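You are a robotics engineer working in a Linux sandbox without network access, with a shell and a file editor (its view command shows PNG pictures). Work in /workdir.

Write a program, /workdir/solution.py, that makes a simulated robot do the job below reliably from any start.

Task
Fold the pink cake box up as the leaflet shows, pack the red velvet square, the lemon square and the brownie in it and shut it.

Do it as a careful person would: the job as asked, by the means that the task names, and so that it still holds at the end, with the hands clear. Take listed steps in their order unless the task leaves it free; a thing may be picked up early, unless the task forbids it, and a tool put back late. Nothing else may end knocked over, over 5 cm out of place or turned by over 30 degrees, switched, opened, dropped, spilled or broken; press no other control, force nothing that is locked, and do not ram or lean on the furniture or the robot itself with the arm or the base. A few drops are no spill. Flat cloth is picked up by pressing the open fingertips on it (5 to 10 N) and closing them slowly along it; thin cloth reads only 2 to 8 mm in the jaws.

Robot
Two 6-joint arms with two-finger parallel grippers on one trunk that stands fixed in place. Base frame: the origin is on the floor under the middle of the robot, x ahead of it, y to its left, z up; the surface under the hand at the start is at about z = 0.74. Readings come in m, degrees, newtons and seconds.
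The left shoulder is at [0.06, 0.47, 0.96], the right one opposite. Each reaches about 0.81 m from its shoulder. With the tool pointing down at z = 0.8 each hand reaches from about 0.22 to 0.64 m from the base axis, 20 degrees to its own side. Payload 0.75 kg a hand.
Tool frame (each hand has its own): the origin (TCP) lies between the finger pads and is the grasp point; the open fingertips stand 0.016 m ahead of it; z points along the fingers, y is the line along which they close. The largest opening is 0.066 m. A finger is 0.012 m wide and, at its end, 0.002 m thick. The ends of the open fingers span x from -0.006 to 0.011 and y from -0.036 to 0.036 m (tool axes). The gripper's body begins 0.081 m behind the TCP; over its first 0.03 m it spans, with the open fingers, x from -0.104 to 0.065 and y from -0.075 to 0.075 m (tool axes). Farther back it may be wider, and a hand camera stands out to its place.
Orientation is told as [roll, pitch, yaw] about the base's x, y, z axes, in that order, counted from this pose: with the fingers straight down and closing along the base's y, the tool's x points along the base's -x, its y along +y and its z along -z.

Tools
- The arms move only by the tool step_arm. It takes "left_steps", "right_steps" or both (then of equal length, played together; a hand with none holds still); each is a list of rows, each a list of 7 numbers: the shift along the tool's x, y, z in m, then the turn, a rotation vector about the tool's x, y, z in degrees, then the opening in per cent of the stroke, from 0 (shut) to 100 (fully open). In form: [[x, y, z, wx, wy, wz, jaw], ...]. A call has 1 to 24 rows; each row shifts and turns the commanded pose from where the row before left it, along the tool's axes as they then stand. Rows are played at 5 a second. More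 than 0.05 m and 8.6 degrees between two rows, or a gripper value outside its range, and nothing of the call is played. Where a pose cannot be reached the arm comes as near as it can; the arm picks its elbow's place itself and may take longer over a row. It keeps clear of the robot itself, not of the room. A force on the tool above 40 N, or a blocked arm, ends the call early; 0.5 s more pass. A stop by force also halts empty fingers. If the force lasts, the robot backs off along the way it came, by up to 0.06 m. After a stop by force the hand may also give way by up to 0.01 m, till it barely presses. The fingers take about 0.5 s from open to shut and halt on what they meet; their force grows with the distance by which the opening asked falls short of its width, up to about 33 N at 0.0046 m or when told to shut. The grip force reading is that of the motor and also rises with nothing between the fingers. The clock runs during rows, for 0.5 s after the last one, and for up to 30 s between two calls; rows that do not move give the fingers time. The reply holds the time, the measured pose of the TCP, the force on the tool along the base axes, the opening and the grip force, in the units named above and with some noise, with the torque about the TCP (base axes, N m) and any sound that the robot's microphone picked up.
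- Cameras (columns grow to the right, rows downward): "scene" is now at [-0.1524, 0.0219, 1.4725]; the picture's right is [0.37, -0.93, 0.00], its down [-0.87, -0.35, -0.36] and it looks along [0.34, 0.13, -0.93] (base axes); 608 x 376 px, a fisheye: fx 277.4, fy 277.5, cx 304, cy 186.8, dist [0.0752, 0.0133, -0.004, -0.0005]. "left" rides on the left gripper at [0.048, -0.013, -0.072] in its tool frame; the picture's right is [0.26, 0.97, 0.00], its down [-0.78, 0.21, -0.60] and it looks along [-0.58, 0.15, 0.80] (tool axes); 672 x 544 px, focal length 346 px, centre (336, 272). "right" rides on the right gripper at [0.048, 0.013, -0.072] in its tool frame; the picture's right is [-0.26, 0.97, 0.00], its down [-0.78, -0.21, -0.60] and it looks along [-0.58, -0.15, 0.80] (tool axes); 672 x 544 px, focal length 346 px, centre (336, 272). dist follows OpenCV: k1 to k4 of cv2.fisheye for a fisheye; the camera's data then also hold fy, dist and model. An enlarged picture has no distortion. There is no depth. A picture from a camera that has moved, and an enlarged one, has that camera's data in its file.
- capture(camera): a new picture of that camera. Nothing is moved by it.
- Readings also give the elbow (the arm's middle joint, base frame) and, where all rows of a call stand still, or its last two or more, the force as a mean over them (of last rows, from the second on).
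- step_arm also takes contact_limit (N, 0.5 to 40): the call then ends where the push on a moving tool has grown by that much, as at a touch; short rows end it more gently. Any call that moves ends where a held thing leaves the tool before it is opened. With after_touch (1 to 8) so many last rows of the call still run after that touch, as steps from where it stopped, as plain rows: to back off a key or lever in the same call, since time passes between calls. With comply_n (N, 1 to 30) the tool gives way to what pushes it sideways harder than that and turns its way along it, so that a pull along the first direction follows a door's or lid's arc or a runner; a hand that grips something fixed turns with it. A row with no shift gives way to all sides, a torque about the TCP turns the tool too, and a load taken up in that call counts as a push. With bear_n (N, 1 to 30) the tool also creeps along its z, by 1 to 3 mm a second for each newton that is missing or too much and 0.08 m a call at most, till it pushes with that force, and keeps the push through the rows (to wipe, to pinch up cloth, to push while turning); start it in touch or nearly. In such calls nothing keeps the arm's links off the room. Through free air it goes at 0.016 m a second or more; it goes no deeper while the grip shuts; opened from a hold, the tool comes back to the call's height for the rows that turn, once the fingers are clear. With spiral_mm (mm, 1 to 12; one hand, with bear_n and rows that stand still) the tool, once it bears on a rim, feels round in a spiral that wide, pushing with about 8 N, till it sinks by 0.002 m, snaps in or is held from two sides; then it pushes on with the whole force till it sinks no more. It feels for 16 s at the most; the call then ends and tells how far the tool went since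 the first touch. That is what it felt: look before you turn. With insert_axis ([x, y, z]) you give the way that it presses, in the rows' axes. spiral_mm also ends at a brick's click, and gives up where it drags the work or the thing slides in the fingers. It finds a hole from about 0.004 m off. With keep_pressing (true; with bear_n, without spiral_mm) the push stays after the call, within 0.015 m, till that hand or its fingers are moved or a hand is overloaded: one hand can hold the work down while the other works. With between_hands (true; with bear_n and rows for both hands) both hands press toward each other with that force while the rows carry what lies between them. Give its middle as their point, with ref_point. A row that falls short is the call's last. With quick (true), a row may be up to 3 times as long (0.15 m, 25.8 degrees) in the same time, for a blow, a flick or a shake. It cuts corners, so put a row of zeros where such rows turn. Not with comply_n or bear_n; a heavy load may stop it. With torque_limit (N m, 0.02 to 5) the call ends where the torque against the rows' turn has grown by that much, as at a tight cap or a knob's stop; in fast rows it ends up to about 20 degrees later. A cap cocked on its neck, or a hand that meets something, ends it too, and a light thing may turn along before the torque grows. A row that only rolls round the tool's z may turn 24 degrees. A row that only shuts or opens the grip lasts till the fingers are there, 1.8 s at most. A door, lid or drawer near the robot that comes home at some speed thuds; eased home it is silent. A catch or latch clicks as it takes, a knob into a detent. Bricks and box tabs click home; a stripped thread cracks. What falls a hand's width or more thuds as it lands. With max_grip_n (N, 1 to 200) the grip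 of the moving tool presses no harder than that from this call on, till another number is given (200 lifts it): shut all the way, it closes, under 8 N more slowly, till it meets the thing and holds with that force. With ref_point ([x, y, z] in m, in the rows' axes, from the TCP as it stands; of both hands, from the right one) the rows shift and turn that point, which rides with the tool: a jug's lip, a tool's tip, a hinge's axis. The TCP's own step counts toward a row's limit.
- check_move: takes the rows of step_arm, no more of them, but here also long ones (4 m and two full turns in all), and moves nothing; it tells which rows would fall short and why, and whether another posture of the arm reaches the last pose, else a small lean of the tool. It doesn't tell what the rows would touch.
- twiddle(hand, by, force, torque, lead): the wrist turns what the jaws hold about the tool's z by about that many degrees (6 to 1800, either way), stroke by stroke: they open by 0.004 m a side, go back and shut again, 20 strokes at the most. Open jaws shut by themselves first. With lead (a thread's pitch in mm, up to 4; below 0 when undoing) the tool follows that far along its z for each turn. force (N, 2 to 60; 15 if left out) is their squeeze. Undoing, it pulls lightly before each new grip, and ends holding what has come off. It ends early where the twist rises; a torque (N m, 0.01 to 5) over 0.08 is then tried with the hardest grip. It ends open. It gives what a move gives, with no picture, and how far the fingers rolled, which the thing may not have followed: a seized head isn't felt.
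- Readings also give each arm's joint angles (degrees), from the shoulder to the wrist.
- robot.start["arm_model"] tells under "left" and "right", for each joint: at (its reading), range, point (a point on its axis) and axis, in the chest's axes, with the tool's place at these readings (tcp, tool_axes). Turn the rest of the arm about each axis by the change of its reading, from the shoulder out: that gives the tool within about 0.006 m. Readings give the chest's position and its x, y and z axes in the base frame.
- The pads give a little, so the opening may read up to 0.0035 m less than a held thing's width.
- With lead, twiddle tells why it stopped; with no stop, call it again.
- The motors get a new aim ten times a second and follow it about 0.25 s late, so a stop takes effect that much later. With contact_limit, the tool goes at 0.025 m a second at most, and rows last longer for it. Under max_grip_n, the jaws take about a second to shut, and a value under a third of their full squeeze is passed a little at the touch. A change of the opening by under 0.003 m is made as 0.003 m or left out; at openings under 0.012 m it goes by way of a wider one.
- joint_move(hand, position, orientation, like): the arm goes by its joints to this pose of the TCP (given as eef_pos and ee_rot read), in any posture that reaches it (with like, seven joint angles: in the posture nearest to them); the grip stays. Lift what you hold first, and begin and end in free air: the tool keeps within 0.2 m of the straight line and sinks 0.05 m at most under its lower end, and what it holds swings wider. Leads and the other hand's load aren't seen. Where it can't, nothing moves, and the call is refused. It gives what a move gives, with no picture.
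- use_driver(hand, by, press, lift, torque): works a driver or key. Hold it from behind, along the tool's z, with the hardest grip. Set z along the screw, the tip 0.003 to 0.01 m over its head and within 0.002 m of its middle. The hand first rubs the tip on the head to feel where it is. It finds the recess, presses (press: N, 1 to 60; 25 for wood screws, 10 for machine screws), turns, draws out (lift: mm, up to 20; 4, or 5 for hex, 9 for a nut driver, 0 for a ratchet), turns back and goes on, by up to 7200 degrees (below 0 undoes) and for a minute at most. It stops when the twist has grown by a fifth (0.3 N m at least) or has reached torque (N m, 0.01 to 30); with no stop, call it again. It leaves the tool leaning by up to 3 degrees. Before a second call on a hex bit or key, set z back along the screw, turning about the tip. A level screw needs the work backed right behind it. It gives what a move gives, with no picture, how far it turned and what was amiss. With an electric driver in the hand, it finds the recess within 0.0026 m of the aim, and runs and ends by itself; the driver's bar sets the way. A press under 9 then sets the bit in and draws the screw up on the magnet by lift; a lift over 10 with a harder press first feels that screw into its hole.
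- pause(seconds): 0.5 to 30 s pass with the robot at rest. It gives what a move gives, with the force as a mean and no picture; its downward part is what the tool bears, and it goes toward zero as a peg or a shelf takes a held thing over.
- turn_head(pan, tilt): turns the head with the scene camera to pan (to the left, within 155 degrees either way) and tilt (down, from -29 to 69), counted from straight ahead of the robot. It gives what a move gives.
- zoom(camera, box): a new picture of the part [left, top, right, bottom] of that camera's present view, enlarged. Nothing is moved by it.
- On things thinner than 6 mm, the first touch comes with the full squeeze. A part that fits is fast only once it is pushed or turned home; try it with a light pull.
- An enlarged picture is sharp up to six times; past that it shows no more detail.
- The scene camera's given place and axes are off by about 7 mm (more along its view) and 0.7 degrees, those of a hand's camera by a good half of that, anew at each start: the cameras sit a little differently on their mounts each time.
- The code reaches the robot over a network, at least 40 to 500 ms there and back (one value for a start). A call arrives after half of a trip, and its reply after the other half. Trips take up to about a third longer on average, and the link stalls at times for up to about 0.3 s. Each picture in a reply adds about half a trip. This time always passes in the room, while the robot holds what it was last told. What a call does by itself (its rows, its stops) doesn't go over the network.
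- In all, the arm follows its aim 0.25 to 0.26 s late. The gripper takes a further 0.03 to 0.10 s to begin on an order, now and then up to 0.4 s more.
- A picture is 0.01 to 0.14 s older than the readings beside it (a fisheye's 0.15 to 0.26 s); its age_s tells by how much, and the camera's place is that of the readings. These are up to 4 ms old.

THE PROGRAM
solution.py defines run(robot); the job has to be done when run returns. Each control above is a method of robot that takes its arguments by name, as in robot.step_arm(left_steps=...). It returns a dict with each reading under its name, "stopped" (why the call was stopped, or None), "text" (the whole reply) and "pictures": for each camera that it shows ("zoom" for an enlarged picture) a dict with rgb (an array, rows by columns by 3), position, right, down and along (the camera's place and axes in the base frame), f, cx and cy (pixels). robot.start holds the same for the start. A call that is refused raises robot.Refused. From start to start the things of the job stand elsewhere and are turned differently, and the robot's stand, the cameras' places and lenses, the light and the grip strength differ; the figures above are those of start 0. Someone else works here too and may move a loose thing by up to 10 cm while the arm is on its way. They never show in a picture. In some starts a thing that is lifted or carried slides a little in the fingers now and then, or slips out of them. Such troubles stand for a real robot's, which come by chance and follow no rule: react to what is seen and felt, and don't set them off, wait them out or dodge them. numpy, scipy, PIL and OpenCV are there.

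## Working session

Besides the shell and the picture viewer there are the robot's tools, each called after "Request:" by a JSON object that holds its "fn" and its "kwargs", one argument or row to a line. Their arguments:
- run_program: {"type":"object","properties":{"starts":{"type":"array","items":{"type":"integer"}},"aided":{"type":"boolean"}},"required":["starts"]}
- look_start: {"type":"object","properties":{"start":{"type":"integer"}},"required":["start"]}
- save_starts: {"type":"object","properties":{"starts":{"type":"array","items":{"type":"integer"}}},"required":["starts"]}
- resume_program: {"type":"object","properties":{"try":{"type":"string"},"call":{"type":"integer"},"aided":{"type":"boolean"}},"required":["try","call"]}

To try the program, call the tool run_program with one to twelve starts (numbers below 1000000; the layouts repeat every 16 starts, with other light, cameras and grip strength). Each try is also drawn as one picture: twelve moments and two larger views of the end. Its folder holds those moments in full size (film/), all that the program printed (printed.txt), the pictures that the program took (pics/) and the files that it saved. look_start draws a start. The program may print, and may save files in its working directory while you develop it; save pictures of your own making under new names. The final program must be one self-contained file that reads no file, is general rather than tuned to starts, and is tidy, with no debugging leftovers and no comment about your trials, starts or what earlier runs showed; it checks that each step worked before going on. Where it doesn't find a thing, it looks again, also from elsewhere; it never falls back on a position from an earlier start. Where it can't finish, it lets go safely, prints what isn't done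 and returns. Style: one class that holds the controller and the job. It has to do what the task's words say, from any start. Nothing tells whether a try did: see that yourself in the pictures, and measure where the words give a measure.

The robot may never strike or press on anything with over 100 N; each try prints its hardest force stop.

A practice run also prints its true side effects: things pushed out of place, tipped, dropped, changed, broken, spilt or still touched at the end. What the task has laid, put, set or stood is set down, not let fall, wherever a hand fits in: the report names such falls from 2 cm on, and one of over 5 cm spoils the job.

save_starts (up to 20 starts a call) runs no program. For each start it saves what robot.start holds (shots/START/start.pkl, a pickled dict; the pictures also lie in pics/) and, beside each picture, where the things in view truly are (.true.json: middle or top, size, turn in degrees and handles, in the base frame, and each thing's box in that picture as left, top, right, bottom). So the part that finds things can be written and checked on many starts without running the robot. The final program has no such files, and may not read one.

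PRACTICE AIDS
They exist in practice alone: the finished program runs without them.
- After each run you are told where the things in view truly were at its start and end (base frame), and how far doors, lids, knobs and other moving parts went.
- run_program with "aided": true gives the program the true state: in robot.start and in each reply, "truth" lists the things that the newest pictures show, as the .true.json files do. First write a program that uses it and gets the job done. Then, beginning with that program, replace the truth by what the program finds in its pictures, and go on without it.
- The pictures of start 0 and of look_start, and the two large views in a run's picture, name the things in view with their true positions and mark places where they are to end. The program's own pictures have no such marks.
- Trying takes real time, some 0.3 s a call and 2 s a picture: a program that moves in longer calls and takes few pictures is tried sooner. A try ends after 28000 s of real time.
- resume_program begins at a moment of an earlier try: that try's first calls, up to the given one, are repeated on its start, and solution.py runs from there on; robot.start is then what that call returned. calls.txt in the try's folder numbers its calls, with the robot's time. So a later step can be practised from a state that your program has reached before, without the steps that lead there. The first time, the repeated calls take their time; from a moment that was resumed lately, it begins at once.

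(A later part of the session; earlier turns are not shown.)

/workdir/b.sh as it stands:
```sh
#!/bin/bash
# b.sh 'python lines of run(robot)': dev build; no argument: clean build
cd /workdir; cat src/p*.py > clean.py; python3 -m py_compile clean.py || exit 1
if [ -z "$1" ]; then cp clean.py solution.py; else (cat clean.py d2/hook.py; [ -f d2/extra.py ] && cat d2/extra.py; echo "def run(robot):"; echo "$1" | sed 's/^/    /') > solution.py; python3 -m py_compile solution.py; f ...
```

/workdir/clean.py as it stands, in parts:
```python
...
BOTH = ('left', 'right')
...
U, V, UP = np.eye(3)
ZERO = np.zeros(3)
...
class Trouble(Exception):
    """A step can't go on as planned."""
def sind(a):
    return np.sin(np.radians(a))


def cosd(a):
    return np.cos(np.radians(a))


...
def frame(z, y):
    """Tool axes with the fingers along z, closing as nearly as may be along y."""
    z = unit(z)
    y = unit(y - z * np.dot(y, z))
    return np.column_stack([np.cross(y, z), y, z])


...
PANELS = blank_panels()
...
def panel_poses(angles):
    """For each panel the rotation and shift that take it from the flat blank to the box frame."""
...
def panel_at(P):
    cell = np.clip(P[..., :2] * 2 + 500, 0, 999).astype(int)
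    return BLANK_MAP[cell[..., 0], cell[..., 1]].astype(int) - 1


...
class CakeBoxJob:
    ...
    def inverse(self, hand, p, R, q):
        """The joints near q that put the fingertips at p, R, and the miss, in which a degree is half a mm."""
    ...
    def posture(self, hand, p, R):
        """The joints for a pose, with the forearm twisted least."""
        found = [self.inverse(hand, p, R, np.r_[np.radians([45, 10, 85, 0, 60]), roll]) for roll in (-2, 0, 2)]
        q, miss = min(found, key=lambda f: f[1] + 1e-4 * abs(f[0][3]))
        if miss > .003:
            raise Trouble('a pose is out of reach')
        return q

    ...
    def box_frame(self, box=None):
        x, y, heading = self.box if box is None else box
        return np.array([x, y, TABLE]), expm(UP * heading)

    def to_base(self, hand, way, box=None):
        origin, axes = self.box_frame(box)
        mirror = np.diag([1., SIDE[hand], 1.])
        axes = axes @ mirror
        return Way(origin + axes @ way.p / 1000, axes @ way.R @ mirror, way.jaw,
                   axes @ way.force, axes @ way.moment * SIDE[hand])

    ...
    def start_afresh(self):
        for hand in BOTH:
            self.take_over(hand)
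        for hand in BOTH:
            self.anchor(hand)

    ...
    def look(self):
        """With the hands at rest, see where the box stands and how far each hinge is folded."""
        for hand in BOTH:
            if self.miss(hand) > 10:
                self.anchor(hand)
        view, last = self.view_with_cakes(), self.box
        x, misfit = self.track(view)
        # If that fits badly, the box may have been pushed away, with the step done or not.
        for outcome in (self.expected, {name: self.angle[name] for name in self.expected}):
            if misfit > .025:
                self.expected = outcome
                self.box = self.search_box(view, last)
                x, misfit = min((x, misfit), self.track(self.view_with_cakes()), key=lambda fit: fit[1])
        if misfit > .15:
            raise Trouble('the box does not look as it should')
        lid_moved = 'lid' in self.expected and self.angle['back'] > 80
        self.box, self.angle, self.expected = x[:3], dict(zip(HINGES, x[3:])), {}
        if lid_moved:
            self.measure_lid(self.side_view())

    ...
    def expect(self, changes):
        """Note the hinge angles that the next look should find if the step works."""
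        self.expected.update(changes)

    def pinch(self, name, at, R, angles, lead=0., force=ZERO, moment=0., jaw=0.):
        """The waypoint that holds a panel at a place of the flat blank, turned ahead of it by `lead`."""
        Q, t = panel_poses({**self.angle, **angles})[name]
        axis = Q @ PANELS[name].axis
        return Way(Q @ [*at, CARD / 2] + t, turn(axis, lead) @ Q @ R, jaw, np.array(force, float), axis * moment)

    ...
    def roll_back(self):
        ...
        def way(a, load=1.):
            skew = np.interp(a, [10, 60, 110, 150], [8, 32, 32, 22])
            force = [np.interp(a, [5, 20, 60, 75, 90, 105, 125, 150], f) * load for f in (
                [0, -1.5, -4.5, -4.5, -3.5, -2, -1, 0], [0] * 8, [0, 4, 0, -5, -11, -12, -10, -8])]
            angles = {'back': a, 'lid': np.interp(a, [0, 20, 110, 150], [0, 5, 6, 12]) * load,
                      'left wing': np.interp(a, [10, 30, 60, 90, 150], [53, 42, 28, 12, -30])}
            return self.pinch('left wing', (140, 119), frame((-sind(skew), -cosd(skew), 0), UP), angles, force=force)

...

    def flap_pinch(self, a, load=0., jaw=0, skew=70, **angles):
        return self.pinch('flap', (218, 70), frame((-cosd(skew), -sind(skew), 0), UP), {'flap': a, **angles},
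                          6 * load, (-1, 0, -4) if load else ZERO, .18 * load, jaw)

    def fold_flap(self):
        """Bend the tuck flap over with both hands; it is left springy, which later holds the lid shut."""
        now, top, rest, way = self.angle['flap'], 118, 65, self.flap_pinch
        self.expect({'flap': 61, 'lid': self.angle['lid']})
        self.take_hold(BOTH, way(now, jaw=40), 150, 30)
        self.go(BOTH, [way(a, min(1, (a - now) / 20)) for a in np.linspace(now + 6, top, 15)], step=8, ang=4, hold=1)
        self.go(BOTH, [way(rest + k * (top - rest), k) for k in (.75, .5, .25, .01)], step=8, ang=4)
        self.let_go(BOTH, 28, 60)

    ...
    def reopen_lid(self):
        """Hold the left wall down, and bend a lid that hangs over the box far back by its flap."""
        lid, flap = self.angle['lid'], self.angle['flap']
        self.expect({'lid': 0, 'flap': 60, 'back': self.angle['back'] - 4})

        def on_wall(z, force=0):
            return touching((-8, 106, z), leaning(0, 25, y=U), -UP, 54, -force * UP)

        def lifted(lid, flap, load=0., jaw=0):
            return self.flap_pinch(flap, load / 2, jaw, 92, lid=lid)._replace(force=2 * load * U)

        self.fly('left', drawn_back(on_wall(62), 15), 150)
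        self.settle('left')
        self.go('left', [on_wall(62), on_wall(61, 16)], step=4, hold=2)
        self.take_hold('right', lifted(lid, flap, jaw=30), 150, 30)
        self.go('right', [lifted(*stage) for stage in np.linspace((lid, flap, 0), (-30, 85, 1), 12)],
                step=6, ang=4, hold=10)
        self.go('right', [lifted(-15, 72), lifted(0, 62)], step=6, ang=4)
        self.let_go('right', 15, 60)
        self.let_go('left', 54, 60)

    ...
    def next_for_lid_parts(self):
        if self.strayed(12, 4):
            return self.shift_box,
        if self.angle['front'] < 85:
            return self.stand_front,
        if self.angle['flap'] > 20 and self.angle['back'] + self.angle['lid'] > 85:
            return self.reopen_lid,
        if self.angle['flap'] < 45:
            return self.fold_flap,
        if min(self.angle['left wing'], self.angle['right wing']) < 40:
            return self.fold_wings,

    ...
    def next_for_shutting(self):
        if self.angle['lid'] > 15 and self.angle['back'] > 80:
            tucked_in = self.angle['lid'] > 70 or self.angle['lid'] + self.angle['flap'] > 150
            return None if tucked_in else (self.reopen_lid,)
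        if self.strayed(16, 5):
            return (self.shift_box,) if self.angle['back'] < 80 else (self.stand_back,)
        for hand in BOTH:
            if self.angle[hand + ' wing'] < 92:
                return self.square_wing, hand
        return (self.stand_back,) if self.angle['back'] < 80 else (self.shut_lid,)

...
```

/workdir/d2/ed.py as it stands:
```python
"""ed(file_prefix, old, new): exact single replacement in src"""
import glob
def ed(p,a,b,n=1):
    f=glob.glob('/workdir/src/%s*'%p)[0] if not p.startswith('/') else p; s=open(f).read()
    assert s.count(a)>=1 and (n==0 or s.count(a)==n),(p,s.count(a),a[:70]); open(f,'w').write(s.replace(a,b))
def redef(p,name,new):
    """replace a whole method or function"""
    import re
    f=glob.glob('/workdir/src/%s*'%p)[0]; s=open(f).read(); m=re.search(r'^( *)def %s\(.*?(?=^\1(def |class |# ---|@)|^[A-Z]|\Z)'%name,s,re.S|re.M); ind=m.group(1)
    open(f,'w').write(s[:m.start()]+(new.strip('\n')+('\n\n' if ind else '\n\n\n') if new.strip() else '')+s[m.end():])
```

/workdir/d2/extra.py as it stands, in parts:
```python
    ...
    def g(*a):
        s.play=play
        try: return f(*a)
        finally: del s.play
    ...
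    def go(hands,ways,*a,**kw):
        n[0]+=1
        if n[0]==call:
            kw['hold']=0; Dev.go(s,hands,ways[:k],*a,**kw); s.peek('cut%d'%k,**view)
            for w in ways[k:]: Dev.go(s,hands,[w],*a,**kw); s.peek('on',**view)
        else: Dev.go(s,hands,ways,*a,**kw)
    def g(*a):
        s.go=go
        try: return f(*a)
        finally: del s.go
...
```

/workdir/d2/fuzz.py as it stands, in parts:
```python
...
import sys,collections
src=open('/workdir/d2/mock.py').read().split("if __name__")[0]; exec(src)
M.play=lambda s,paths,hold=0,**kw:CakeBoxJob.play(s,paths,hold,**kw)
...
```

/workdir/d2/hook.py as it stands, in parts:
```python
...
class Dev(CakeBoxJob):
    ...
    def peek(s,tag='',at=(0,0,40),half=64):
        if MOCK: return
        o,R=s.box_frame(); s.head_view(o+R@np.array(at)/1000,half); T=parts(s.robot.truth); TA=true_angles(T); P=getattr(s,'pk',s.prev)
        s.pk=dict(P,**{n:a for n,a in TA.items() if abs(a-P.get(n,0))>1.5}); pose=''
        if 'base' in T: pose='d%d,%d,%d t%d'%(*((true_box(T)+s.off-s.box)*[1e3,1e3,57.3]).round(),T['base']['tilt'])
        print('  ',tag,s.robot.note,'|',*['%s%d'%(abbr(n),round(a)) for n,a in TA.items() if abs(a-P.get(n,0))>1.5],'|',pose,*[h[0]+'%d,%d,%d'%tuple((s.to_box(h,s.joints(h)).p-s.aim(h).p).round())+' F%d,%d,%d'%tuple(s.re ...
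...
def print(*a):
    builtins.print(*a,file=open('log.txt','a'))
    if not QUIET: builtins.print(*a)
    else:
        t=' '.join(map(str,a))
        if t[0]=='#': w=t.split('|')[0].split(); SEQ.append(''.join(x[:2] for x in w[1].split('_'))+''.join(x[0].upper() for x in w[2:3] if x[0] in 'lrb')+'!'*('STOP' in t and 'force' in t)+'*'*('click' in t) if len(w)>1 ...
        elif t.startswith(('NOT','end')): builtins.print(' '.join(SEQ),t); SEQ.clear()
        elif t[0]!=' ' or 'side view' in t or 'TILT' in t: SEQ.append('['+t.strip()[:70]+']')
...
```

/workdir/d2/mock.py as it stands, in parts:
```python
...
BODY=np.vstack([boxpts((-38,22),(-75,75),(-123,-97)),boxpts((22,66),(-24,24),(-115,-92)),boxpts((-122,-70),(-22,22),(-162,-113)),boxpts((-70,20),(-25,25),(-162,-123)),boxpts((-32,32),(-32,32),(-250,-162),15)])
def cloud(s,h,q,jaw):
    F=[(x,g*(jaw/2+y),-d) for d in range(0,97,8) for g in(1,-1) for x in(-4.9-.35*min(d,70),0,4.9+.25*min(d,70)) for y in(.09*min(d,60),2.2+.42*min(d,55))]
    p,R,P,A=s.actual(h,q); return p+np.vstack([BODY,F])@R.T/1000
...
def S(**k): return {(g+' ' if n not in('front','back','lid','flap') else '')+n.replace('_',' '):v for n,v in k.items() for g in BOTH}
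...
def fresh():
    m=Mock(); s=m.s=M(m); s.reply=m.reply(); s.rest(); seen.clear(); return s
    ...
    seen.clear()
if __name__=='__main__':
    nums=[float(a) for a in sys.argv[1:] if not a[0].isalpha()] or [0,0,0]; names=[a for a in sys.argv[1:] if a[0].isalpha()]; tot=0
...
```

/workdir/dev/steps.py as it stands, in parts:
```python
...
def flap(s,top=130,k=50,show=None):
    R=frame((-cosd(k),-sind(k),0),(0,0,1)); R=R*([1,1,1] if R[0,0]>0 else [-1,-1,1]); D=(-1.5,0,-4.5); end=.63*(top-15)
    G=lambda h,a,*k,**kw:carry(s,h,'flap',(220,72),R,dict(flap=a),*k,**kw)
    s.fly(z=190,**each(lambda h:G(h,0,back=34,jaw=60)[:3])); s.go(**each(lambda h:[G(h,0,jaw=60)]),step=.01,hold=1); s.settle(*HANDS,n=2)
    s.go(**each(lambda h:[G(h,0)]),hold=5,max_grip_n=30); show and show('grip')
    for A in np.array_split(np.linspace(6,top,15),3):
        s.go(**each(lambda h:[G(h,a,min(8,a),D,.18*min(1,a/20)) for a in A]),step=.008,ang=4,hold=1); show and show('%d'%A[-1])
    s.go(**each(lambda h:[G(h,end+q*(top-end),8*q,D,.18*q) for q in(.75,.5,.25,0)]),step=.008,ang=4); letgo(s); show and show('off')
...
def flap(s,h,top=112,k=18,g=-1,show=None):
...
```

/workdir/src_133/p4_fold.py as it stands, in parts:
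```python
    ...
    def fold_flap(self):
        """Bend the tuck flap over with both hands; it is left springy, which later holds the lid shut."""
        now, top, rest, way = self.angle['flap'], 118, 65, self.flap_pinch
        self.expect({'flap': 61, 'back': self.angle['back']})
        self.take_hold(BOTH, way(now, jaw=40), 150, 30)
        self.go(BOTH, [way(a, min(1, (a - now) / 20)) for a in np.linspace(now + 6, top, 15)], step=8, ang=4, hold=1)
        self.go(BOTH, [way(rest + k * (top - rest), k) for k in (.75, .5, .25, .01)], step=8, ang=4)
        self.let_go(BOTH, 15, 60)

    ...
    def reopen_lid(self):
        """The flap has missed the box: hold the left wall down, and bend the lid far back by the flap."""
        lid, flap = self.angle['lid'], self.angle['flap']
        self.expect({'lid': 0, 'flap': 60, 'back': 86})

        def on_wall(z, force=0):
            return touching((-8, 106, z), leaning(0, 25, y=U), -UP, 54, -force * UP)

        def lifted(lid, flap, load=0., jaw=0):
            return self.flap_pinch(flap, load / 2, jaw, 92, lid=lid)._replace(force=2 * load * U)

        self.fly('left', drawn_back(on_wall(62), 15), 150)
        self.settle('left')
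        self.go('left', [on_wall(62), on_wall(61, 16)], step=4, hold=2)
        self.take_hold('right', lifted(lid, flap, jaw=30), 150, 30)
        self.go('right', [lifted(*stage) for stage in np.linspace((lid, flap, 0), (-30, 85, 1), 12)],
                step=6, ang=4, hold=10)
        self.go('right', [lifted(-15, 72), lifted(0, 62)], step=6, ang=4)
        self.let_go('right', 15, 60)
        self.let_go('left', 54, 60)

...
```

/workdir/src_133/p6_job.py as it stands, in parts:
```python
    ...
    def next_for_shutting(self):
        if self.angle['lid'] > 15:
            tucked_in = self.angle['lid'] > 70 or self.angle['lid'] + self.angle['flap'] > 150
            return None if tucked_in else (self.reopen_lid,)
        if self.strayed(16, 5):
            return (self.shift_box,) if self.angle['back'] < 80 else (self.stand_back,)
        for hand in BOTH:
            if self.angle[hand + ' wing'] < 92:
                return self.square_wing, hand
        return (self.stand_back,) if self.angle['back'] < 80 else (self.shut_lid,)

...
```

View /tmp/m.png

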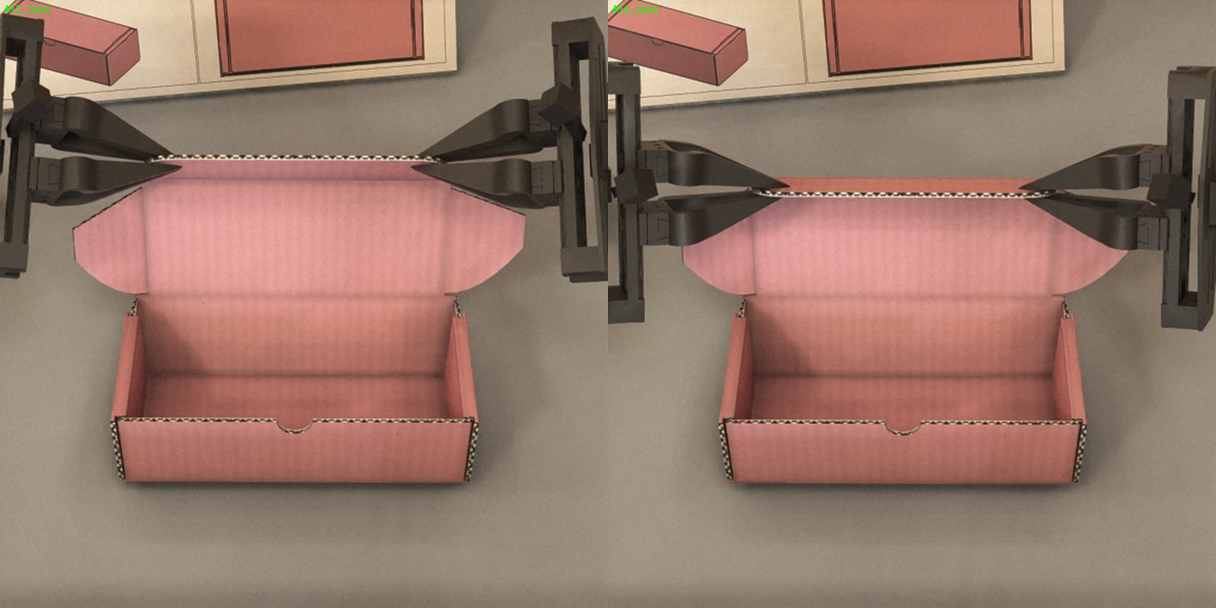

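```bash
cd /workdir && grep -h -o "fold_ears l.*" runs/1[13]*/log.txt | grep -o "Lw[0-9]*" | sort | uniq -c | tr '\n' ' '; python3 - <<'E'
import sys
exec(open('/workdir/d2/mock.py').read().split("if __name__")[0])
for skew,r,v in((70,218,70),(60,222,70),(52,222,70),(45,222,70),(52,222,62),(40,220,70)):
  print(skew,r,v)
  for w in (30,45):
    s=fresh(); s.robot.held=0; s.angle.update(dict(BX,front=90,back=67,**S(wing=w))); s.locked=set(BOTH); out=[]; q=None; Qs=[]
    for a in range(0,121,4):
        way=s.to_base('left',s.pinch('flap',(r,v),frame((-cosd(skew),-sind(skew),0),UP),{'flap':a},6)); q=s.posture('left',way.p,way.R) if q is None else s.inverse('left',way.p,way.R,q)[0]; Qs.append(q); X=cloud(s,'left',q,2); lo=np.maximum(X[:,0]-.185,X[:,2]-.843).min(); zz=X[:,2].min(); o,Rb=s.box_frame(); X=(X-o)@Rb*1000
        Q,t=panel_poses(s.angle)['left wing']; g=np.mgrid[100:190:2,97:146:2].reshape(2,-1).T; g=np.c_[g,np.full(len(g),1.4)]; g=g[panel_at(g)==list(PANELS).index('left wing')]@Q.T+t
        d,i=cKDTree(g).query(X); k=d.argmin()
        if a>=88 and a%8==0: out.append('%d:%.0f%s'%(a,d[k],'B' if k<len(BODY) else 'f'))
    print('  ',w,*out,'plat %.0f z %.0f'%(lo*1e3,zz*1e3-740),np.degrees(Qs).min(0).round(),np.degrees(Qs).max(0).round())
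E
```

```text
      1 Lw10       1 Lw16       1 Lw17       1 Lw19       1 Lw27       1 Lw7 70 218 70
   30 88:3f 96:2f 104:2f 112:1f 120:3f plat 133 z 41 [ 24.  31.  85.  84.  51. -89.] [ 33.  45. 116. 141.  77.  76.]
   45 88:1f 96:2f 104:3f 112:1f 120:2f plat 133 z 41 [ 24.  31.  85.  84.  51. -89.] [ 33.  45. 116. 141.  77.  76.]
60 222 70
   30 88:18f 96:14f 104:10f 112:4f 120:2f plat 93 z 37 [ 25.  26.  79.  70.  38. -95.] [ 38.  45. 121. 157.  80.  89.]
   45 88:7f 96:3f 104:1f 112:2f 120:1f plat 93 z 37 [ 25.  26.  79.  70.  38. -95.] [ 38.  45. 121. 157.  80.  89.]
52 222 70
   30 88:27f 96:23f 104:19f 112:13f 120:7f plat 67 z 34 [ 26.  22.  73.  59.  27. -98.] [ 43.  46. 123. 171.  83.  99.]
   45 88:15f 96:11f 104:6f 112:2f 120:2f plat 67 z 34 [ 26.  22.  73.  59.  27. -98.] [ 43.  46. 123. 171.  83.  99.]
45 222 70
   30 88:45f 96:47f 104:46f 112:42f 120:34f plat 46 z 31 [  28.   21.   67.   50.   17. -100.] [ 48.  46. 124. 173.  85. 107.]
   45 88:32f 96:35f 104:34f 112:31f 120:25f plat 46 z 31 [  28.   21.   67.   50.   17. -100.] [ 48.  46. 124. 173.  85. 107.]
52 222 62
   30 88:29f 96:26f 104:21f 112:16f 120:10f plat 67 z 34 [ 27.  23.  72.  59.  26. -98.] [ 44.  46. 122. 172.  82. 100.]
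   45 88:18f 96:14f 104:9f 112:3f 120:2f plat 67 z 34 [ 27.  23.  72.  59.  26. -98.] [ 44.  46. 122. 172.  82. 100.]
40 220 70
   30 88:63f 96:61B 104:57B 112:53B 120:50B plat 32 z 28 [  29.   20.   62.   43.    9. -101.] [ 51.  47. 124. 173.  87. 112.]
   45 88:51f 96:55f 104:57f 112:54B 120:47f plat 32 z 28 [  29.   20.   62.   43.    9. -101.] [ 51.  47. 124. 173.  87. 112.]
```

```bash
cd /workdir && python3 - <<'E'
exec(open('d2/ed.py').read())
ed('p4',"self.expect({'flap': 61, 'lid': self.angle['lid']})","self.expect({'flap': 61, 'back': self.angle['back']})")
ed('p4','"""Hold the left wall down, and bend a lid that hangs over the box far back by its flap."""','"""The flap has missed the box: hold the left wall down, and bend the lid far back by the flap."""')
ed('p4',"self.expect({'lid': 0, 'flap': 60, 'back': self.angle['back'] - 4})","self.expect({'lid': 0, 'flap': 60, 'back': 86})")
ed('p3',"lid_moved = 'lid' in self.expected and self.angle['back'] > 80\n","lid_moved = 'lid' in self.expected\n")
ed('p6',"""        if self.angle['flap'] > 20 and self.angle['back'] + self.angle['lid'] > 85:
            return self.reopen_lid,
""","")
ed('p6',"        if self.angle['lid'] > 15 and self.angle['back'] > 80:\n","        if self.angle['lid'] > 15:\n")
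ed('p4',"jaw=0, skew=70, **angles","jaw=0, skew=57, **angles")
ed('p4',"self.pinch('flap', (218, 70),","self.pinch('flap', (221, 67),")
ed('p4',"6 * load, (-1, 0, -4) if load else ZERO, .18 * load, jaw)","6 * load, (.3, 0, -3.3) if load else ZERO, .18 * load, jaw)")
E
./b.sh; OMP_NUM_THREADS=1 OPENBLAS_NUM_THREADS=1 python3 d2/fuzz.py 100 fold_flap reopen_lid; python3 d2/mock.py fold_flap reopen_lid; python3 d2/mock.py -10 5 4 fold_flap; python3 d2/mock.py 10 -5 4 fold_flap;  ./b.sh "s=begin(robot,'133_start36/426'); s.watch('fold_flap',3,at=(40,0,80),half=60); s.attempt(s.fold_flap); del s.fold_flap; s.watch('shut_lid',at=(0,0,80),half=56); play(s,'fold_lid_parts')"
```

```text
('fold_flap', (1266, 594), 'a path is ou') 7 / 100
      () [-8. -1. -4.] {'front': 90, 'back': 83, 'flap': 36} 
      () [-2. 10.  3.] {'front': 90, 'back': 86, 'flap': 1} 
      () [-6.  1.  4.] {'front': 90, 'back': 81, 'flap': 33} 
      () [-5. -9.  4.] {'front': 90, 'back': 75, 'flap': 38} 
      () [ 4. -2. -3.] {'front': 90, 'back': 86, 'flap': 0} 
      () [-5.  7. -4.] {'front': 90, 'back': 78, 'flap': 1} 
   rest:650 fly L L wing 4
rows 743
   fold_flap:1266 L limit3 4
   fold_flap:1267 L limit3 4
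rows 123
   fold_flap:1266 L limit3 5
   fold_flap:1267 L limit3 5
rows 124
```

Request:
{"fn": "resume_program", "kwargs": {
  "try": "133_start36",
  "call": 426,
  "aided": true
}}

```text
start 36: the program ran to its end; ended at 1336 s after 225 calls; force stops 0; side effects: none; picture: runs/140_start36/film.png
truly, at the start (base frame, m): pink cake box middle [0.344, -0.013, 0.741], turned -74.0 degrees; red velvet square middle [0.379, 0.278, 0.755], turned -54.0 degrees; pink cake box inside top [0.348, -0.012, 0.743], turned -74.0 degrees; lemon square middle [0.47, 0.243, 0.754], turned -130.0 degrees; brownie middle [0.396, -0.29, 0.752], turned 150.0 degrees; pink cake box front wall middle [0.274, -0.033, 0.741], turned to -0.0 degrees (shut 90.0, open 0.0); pink cake box left inner wall middle [0.287, 0.18, 0.741], turned to -0.0 degrees (shut 90.0, open 0.0); pink cake box right front ear middle [0.31, -0.152, 0.741], turned to -0.0 degrees (shut 90.0, open 0.0); pink cake box left back ear middle [0.377, 0.126, 0.741], turned to 0.0 degrees (shut 90.0, open 0.0); pink cake box left wall top middle [0.296, 0.15, 0.741], turned to -0.0 degrees (shut 90.0, open 0.0); pink cake box left lid wing middle [0.449, 0.141, 0.741], turned to 0.0 degrees (shut 90.0, open 0.0); pink cake box left outer wall middle [0.305, 0.119, 0.741], turned to -0.0 degrees (shut 90.0, open 0.0); pink cake box right outer wall middle [0.383, -0.145, 0.741], turned to -0.0 degrees (shut 90.0, open 0.0); pink cake box back wall middle [0.414, 0.008, 0.741], turned to -0.0 degrees (shut 90.0, open 0.0); pink cake box right wall top middle [0.392, -0.176, 0.741], turned to -0.0 degrees (shut 90.0, open 0.0); pink cake box left front ear middle [0.241, 0.086, 0.741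], turned to -0.0 degrees (shut 90.0, open 0.0)
truly, at the end (base frame, m): pink cake box middle [0.354, -0.011, 0.741], turned -88.0 degrees; butter cube middle [0.315, -0.433, 0.757], turned -85.0 degrees; butter plate middle [0.315, -0.46, 0.744], turned -90.0 degrees; butter cube middle [0.315, -0.487, 0.757], turned -94.0 degrees; creaming paddle middle [0.445, -0.46, 0.786], turned 0.0 degrees; push pop lid middle [0.43, 0.473, 0.754], turned -90.0 degrees; swirl-topped sponge middle [0.437, 0.572, 0.766], turned -90.0 degrees; pink cake box right wall top middle [0.358, -0.116, 0.8], turned to 84.4 degrees (shut 90.0, open 0.0); pink cake box left wall top middle [0.35, 0.095, 0.8], turned to 86.2 degrees (shut 90.0, open 0.0); pink cake box right outer wall middle [0.358, -0.119, 0.771], turned to 89.5 degrees (shut 90.0, open 0.0); pink cake box right front ear middle [0.333, -0.117, 0.769], turned to 89.3 degrees (shut 90.0, open 0.0); pink cake box right inner wall middle [0.358, -0.112, 0.772], turned to 94.8 degrees (shut 90.0, open 0.0); pink cake box left outer wall middle [0.35, 0.098, 0.771], turned to 89.5 degrees (shut 90.0, open 0.0); pink cake box right lid wing middle [0.36, -0.106, 0.777], turned to 93.7 degrees (shut 90.0, open 0.0); pink cake box left front ear middle [0.324, 0.093, 0.769], turned to 89.3 degrees (shut 90.0, open 0.0); pink cake box left inner wall middle [0.35, 0.091, 0.772], turned to 93.0 degrees (shut 90.0, open 0.0)
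truly, parts that move: pink cake box front wall turns from 90 (shut) to 0 (open) degrees: -0 at the start, -0 to 90.6 on the way, 89.1 at the end; pink cake box left inner wall turns from 90 (shut) to 0 (open) degrees: -0 at the start, -0 to 93.9 on the way, 93 at the end; pink cake box right front ear turns from 90 (shut) to 0 (open) degrees: -0 at the start, -0 to 89.4 on the way, 89.3 at the end; pink cake box left back ear turns from 90 (shut) to 0 (open) degrees: 0 at the start, 0 to 89.3 on the way, 89.3 at the end; pink cake box left wall top turns from 90 (shut) to 0 (open) degrees: -0 at the start, -0 to 87.2 on the way, 86.2 at the end; pink cake box left lid wing turns from 90 (shut) to 0 (open) degrees: 0 at the start, 0 to 172 on the way, 93.5 at the end; pink cake box left outer wall turns from 90 (shut) to 0 (open) degrees: -0 at the start, -0 to 89.6 on the way, 89.5 at the end; pink cake box right outer wall turns from 90 (shut) to 0 (open) degrees: -0 at the start, -0 to 89.6 on the way, 89.5 at the end
   L945.0  | Rw4 B67 Li93 | d-1,1,0 t0 l0,-3,1 F-7,4,3 o40 r4,-1,3 F-16,-8,2 o40
   L639.0  | fl2 | d-3,1,2 t1 l0,1,-2 F7,-2,0 o2 r3,-4,6 F16,6,0 o2
   L1266.0  | fl45 lid7 Ri96 B60 | d-6,1,2 t7 l-1,1,-7 F15,-10,0 o2 r-1,-4,0 F9,9,0 o2
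   L1266.1  | fl84 | d-6,0,2 t6 l-2,1,-8 F4,-4,6 o2 r-2,-3,-4 F1,3,6 o2
   L1266.2  | Lw26 fl122 B63 | d-3,0,3 t4 l-2,0,-5 F-2,4,11 o2 r-1,-2,-6 F-8,-3,8 o2
   L1267.0  | fl75 lid2 B56 | d-27,-2,3 t12 l-5,0,-12 F1,-2,-3 o2 r-2,-2,-8 F-4,1,0 o2
   L639.0  | fl62 B67 | d-23,-1,4 t0 l-2,0,-7 F2,-1,-7 o28 r5,2,-4 F-1,0,-6 o28
   L643.0  | | d-20,-3,3 t0 l-3,-2,-3 F9,-7,-7 o28 r5,-1,0 F9,7,-6 o28
#447 fold_flap | fl63? Lw27 | -19,-3,3 
#460 shift_box |  | 3,2,-0 
#474 fold_wings | fl49? Lw55 Rw55 | -5,1,1 
#499 pack_cake l |  | -5,1,1 
     lem 6,46,0 (4,46,5)
#525 pack_cake b |  | -5,1,1 
     bro 5,-46,0 (4,-46,4)
#539 spread_cakes |  | -4,0,1 
     red 14,336,5 (16,335,5) | lem 8,56,-3 (5,57,-3) | bro 6,-58,3 (4,-57,6)
#561 pack_cake r |  | -4,0,1 ERR[ 2.1 -0.9 -0.3] 
     red 6,0,0 (4,-0,0)
#571 gather_cake l |  | -5,2,1 
     red 6,0,0 (3,-1,1) | lem 8,47,-3 (5,48,-2) | bro 5,-59,2 (4,-57,5)
#584 gather_cake b |  | -5,1,1 
     red 6,1,0 (4,-1,0) | lem 8,48,-3 (6,48,-2) | bro 2,-48,8 (2,-49,7)
#600 square_wing l | Lw96? | -5,-7,2 
#615 square_wing r | Rw94? | -4,-1,2 
#625 stand_back | B94? | -1,-4,2 
   L1361.0  | Rw94 Lw94 fl134 lid21 | d-7,1,1 t0 l1,7,-10 F12,-10,0 o36 r2,6,-8 F14,11,0 o36
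   L1364.0  | lid66 | d-9,1,1 t0 l-1,6,-7 F5,0,9 o37 r1,7,-6 F11,3,-2 o36
   L1365.0  | lid92 fl88 F89 | d-15,0,2 t0 l-1,5,-3 F-2,6,18 o64 r1,5,-3 F-1,-7,20 o64
   L1366.0  | | d-15,0,2 t0 l-1,-2,-4 F0,0,-8 o64 r-2,0,-3 F-1,-1,-8 o64
#638 shut_lid | lid80? fl95? | -15,-5,3 
     side view: lid 89 flap 90 (91.3)
#648 press_lid | lid79? | -15,-5,3 
     side view: lid 90 flap 88 (91.4)
end #651 sim 1335s real 469s cpu 14s
```

```bash
cd /workdir && python3 - <<'E'
exec(open('d2/ed.py').read())
ed('p4',"jaw=0, skew=57, **angles","jaw=0, skew=59, **angles")
ed('p4',"now, top, rest, way = self.angle['flap'], 118, 65, self.flap_pinch","now, top, rest, way = self.angle['flap'], min(118, 187 - self.angle['back']), 65, self.flap_pinch")
E
./b.sh; OMP_NUM_THREADS=1 OPENBLAS_NUM_THREADS=1 python3 d2/fuzz.py 200 fold_flap
cat >> d2/extra.py <<'E'
def abort_at(s,name,k,rows):
    """cut the k-th go() of that primitive short after so many rows, as a force stop would"""
    f=getattr(s,name); n=[0]
    def g(*a):
        def play(paths,hold=0,**kw):
            if sys._getframe(1).f_code.co_name=='go' and 'max_grip_n' in kw:
                n[0]+=1
                if n[0]==k:
                    Dev.play(s,{h:p[:rows] for h,p in paths.items()},0,**kw); s.start_afresh(); del s.play; s.peek('aborted'); raise Trouble('test abort')
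            Dev.play(s,paths,hold,**kw)
        s.play=play; delattr(s,name); return f(*a)
    g.__name__=name; setattr(s,name,g)
E
./b.sh "s=begin(robot,'133_start43/149'); abort_at(s,'squeeze_front',1,21); play(s,'raise_front','raise_front')"
```

```text
(no output)
```

Request:
{"fn": "resume_program", "kwargs": {
  "try": "133_start43",
  "call": 149,
  "aided": true
}}

```text
start 43: the program ran to its end; ended at 262 s after 15 calls; force stops 0; side effects: none; picture: runs/141_start43/film.png
truly, at the start (base frame, m): pink cake box middle [0.319, -0.016, 0.741], turned -82.0 degrees; red velvet square middle [0.329, 0.267, 0.755], turned -53.0 degrees; pink cake box inside top [0.323, -0.016, 0.743], turned -82.0 degrees; lemon square middle [0.465, 0.267, 0.754], turned 84.0 degrees; brownie middle [0.424, -0.316, 0.752], turned -95.0 degrees; pink cake box right outer wall middle [0.338, -0.152, 0.741], turned to -0.0 degrees (shut 90.0, open 0.0); pink cake box right back ear middle [0.407, -0.129, 0.741], turned to 0.0 degrees (shut 90.0, open 0.0); pink cake box right wall top middle [0.343, -0.184, 0.741], turned to -0.0 degrees (shut 90.0, open 0.0); pink cake box right front ear middle [0.266, -0.149, 0.741], turned to -0.0 degrees (shut 90.0, open 0.0); pink cake box right inner wall middle [0.347, -0.216, 0.741], turned to 0.0 degrees (shut 90.0, open 0.0); pink cake box back wall middle [0.392, -0.006, 0.741], turned to -0.0 degrees (shut 90.0, open 0.0); pink cake box front wall middle [0.247, -0.026, 0.741], turned to -0.0 degrees (shut 90.0, open 0.0); pink cake box left wall top middle [0.296, 0.152, 0.741], turned to -0.0 degrees (shut 90.0, open 0.0); pink cake box left outer wall middle [0.3, 0.12, 0.741], turned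 to -0.0 degrees (shut 90.0, open 0.0); pink cake box left inner wall middle [0.291, 0.183, 0.741], turned to -0.0 degrees (shut 90.0, open 0.0); pink cake box right lid wing middle [0.478, -0.113, 0.741], turned to 0.0 degrees (shut 90.0, open 0.0)
truly, at the end (base frame, m): pink cake box middle [0.408, -0.002, 0.742], turned -88.0 degrees; red velvet square middle [0.607, 0.266, 0.755], turned -85.0 degrees; pink cake box inside top [0.412, -0.002, 0.743], turned -88.0 degrees; lemon square middle [0.546, 0.267, 0.754], turned 95.0 degrees; brownie middle [0.421, -0.336, 0.752], turned -96.0 degrees; push pop lid middle [0.38, 0.423, 0.754], turned -90.0 degrees; butter cube middle [0.265, -0.483, 0.757], turned -85.0 degrees; creaming paddle middle [0.395, -0.51, 0.786], turned 0.0 degrees; push pop lid middle [0.47, 0.423, 0.754], turned -90.0 degrees; swirl-topped sponge middle [0.387, 0.522, 0.766], turned -90.0 degrees; butter plate middle [0.265, -0.51, 0.744], turned -90.0 degrees; butter cube middle [0.265, -0.537, 0.757], turned -94.0 degrees; flat-topped sponge middle [0.463, 0.522, 0.761], turned -90.0 degrees; pink cake box left inner wall middle [0.402, 0.2, 0.742], turned to -0.0 degrees (shut 90.0, open 0.0); pink cake box right inner wall middle [0.414, -0.203, 0.742], turned to -0.0 degrees (shut 90.0, open 0.0); sponge board middle [0.425, 0.56, 0.744], turned -90.0 degrees
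truly, parts that move: pink cake box right outer wall turns from 90 (shut) to 0 (open) degrees: -0 at the start, -0 to 0.1 on the way, 0.1 at the end; pink cake box right back ear turns from 90 (shut) to 0 (open) degrees: 0 at the start, 0 to 0.1 on the way, 0.1 at the end; pink cake box right wall top turns from 90 (shut) to 0 (open) degrees: -0 at the start, -0 to -0 on the way, -0 at the end; pink cake box right front ear turns from 90 (shut) to 0 (open) degrees: -0 at the start, -0 to 1.1 on the way, 1.1 at the end; pink cake box right inner wall turns from 90 (shut) to 0 (open) degrees: 0 at the start, 0 to 0 on the way, -0 at the end; pink cake box back wall turns from 90 (shut) to 0 (open) degrees: -0 at the start, -0 to -0 on the way, 0 at the end; pink cake box front wall turns from 90 (shut) to 0 (open) degrees: -0 at the start, -0 to 122.2 on the way, 67.3 at the end; pink cake box left wall top turns from 90 (shut) to 0 (open) degrees: -0 at the start, -0 to -0 on the way, -0 at the end
   aborted  | F122 | d10,0,1 t0 l1,0,0 F-2,2,-2 o2 r0,0,0 F4,2,0 o2
squeeze_front: test abort
#164 squeeze_front | F67? | 40,-2,2 
end #164 sim 261s real 40s cpu 1s
```

```bash
cd /workdir && ./b.sh "global QUIET; QUIET=True; s=begin(robot); play(s)"
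```

```text
(no output)
```

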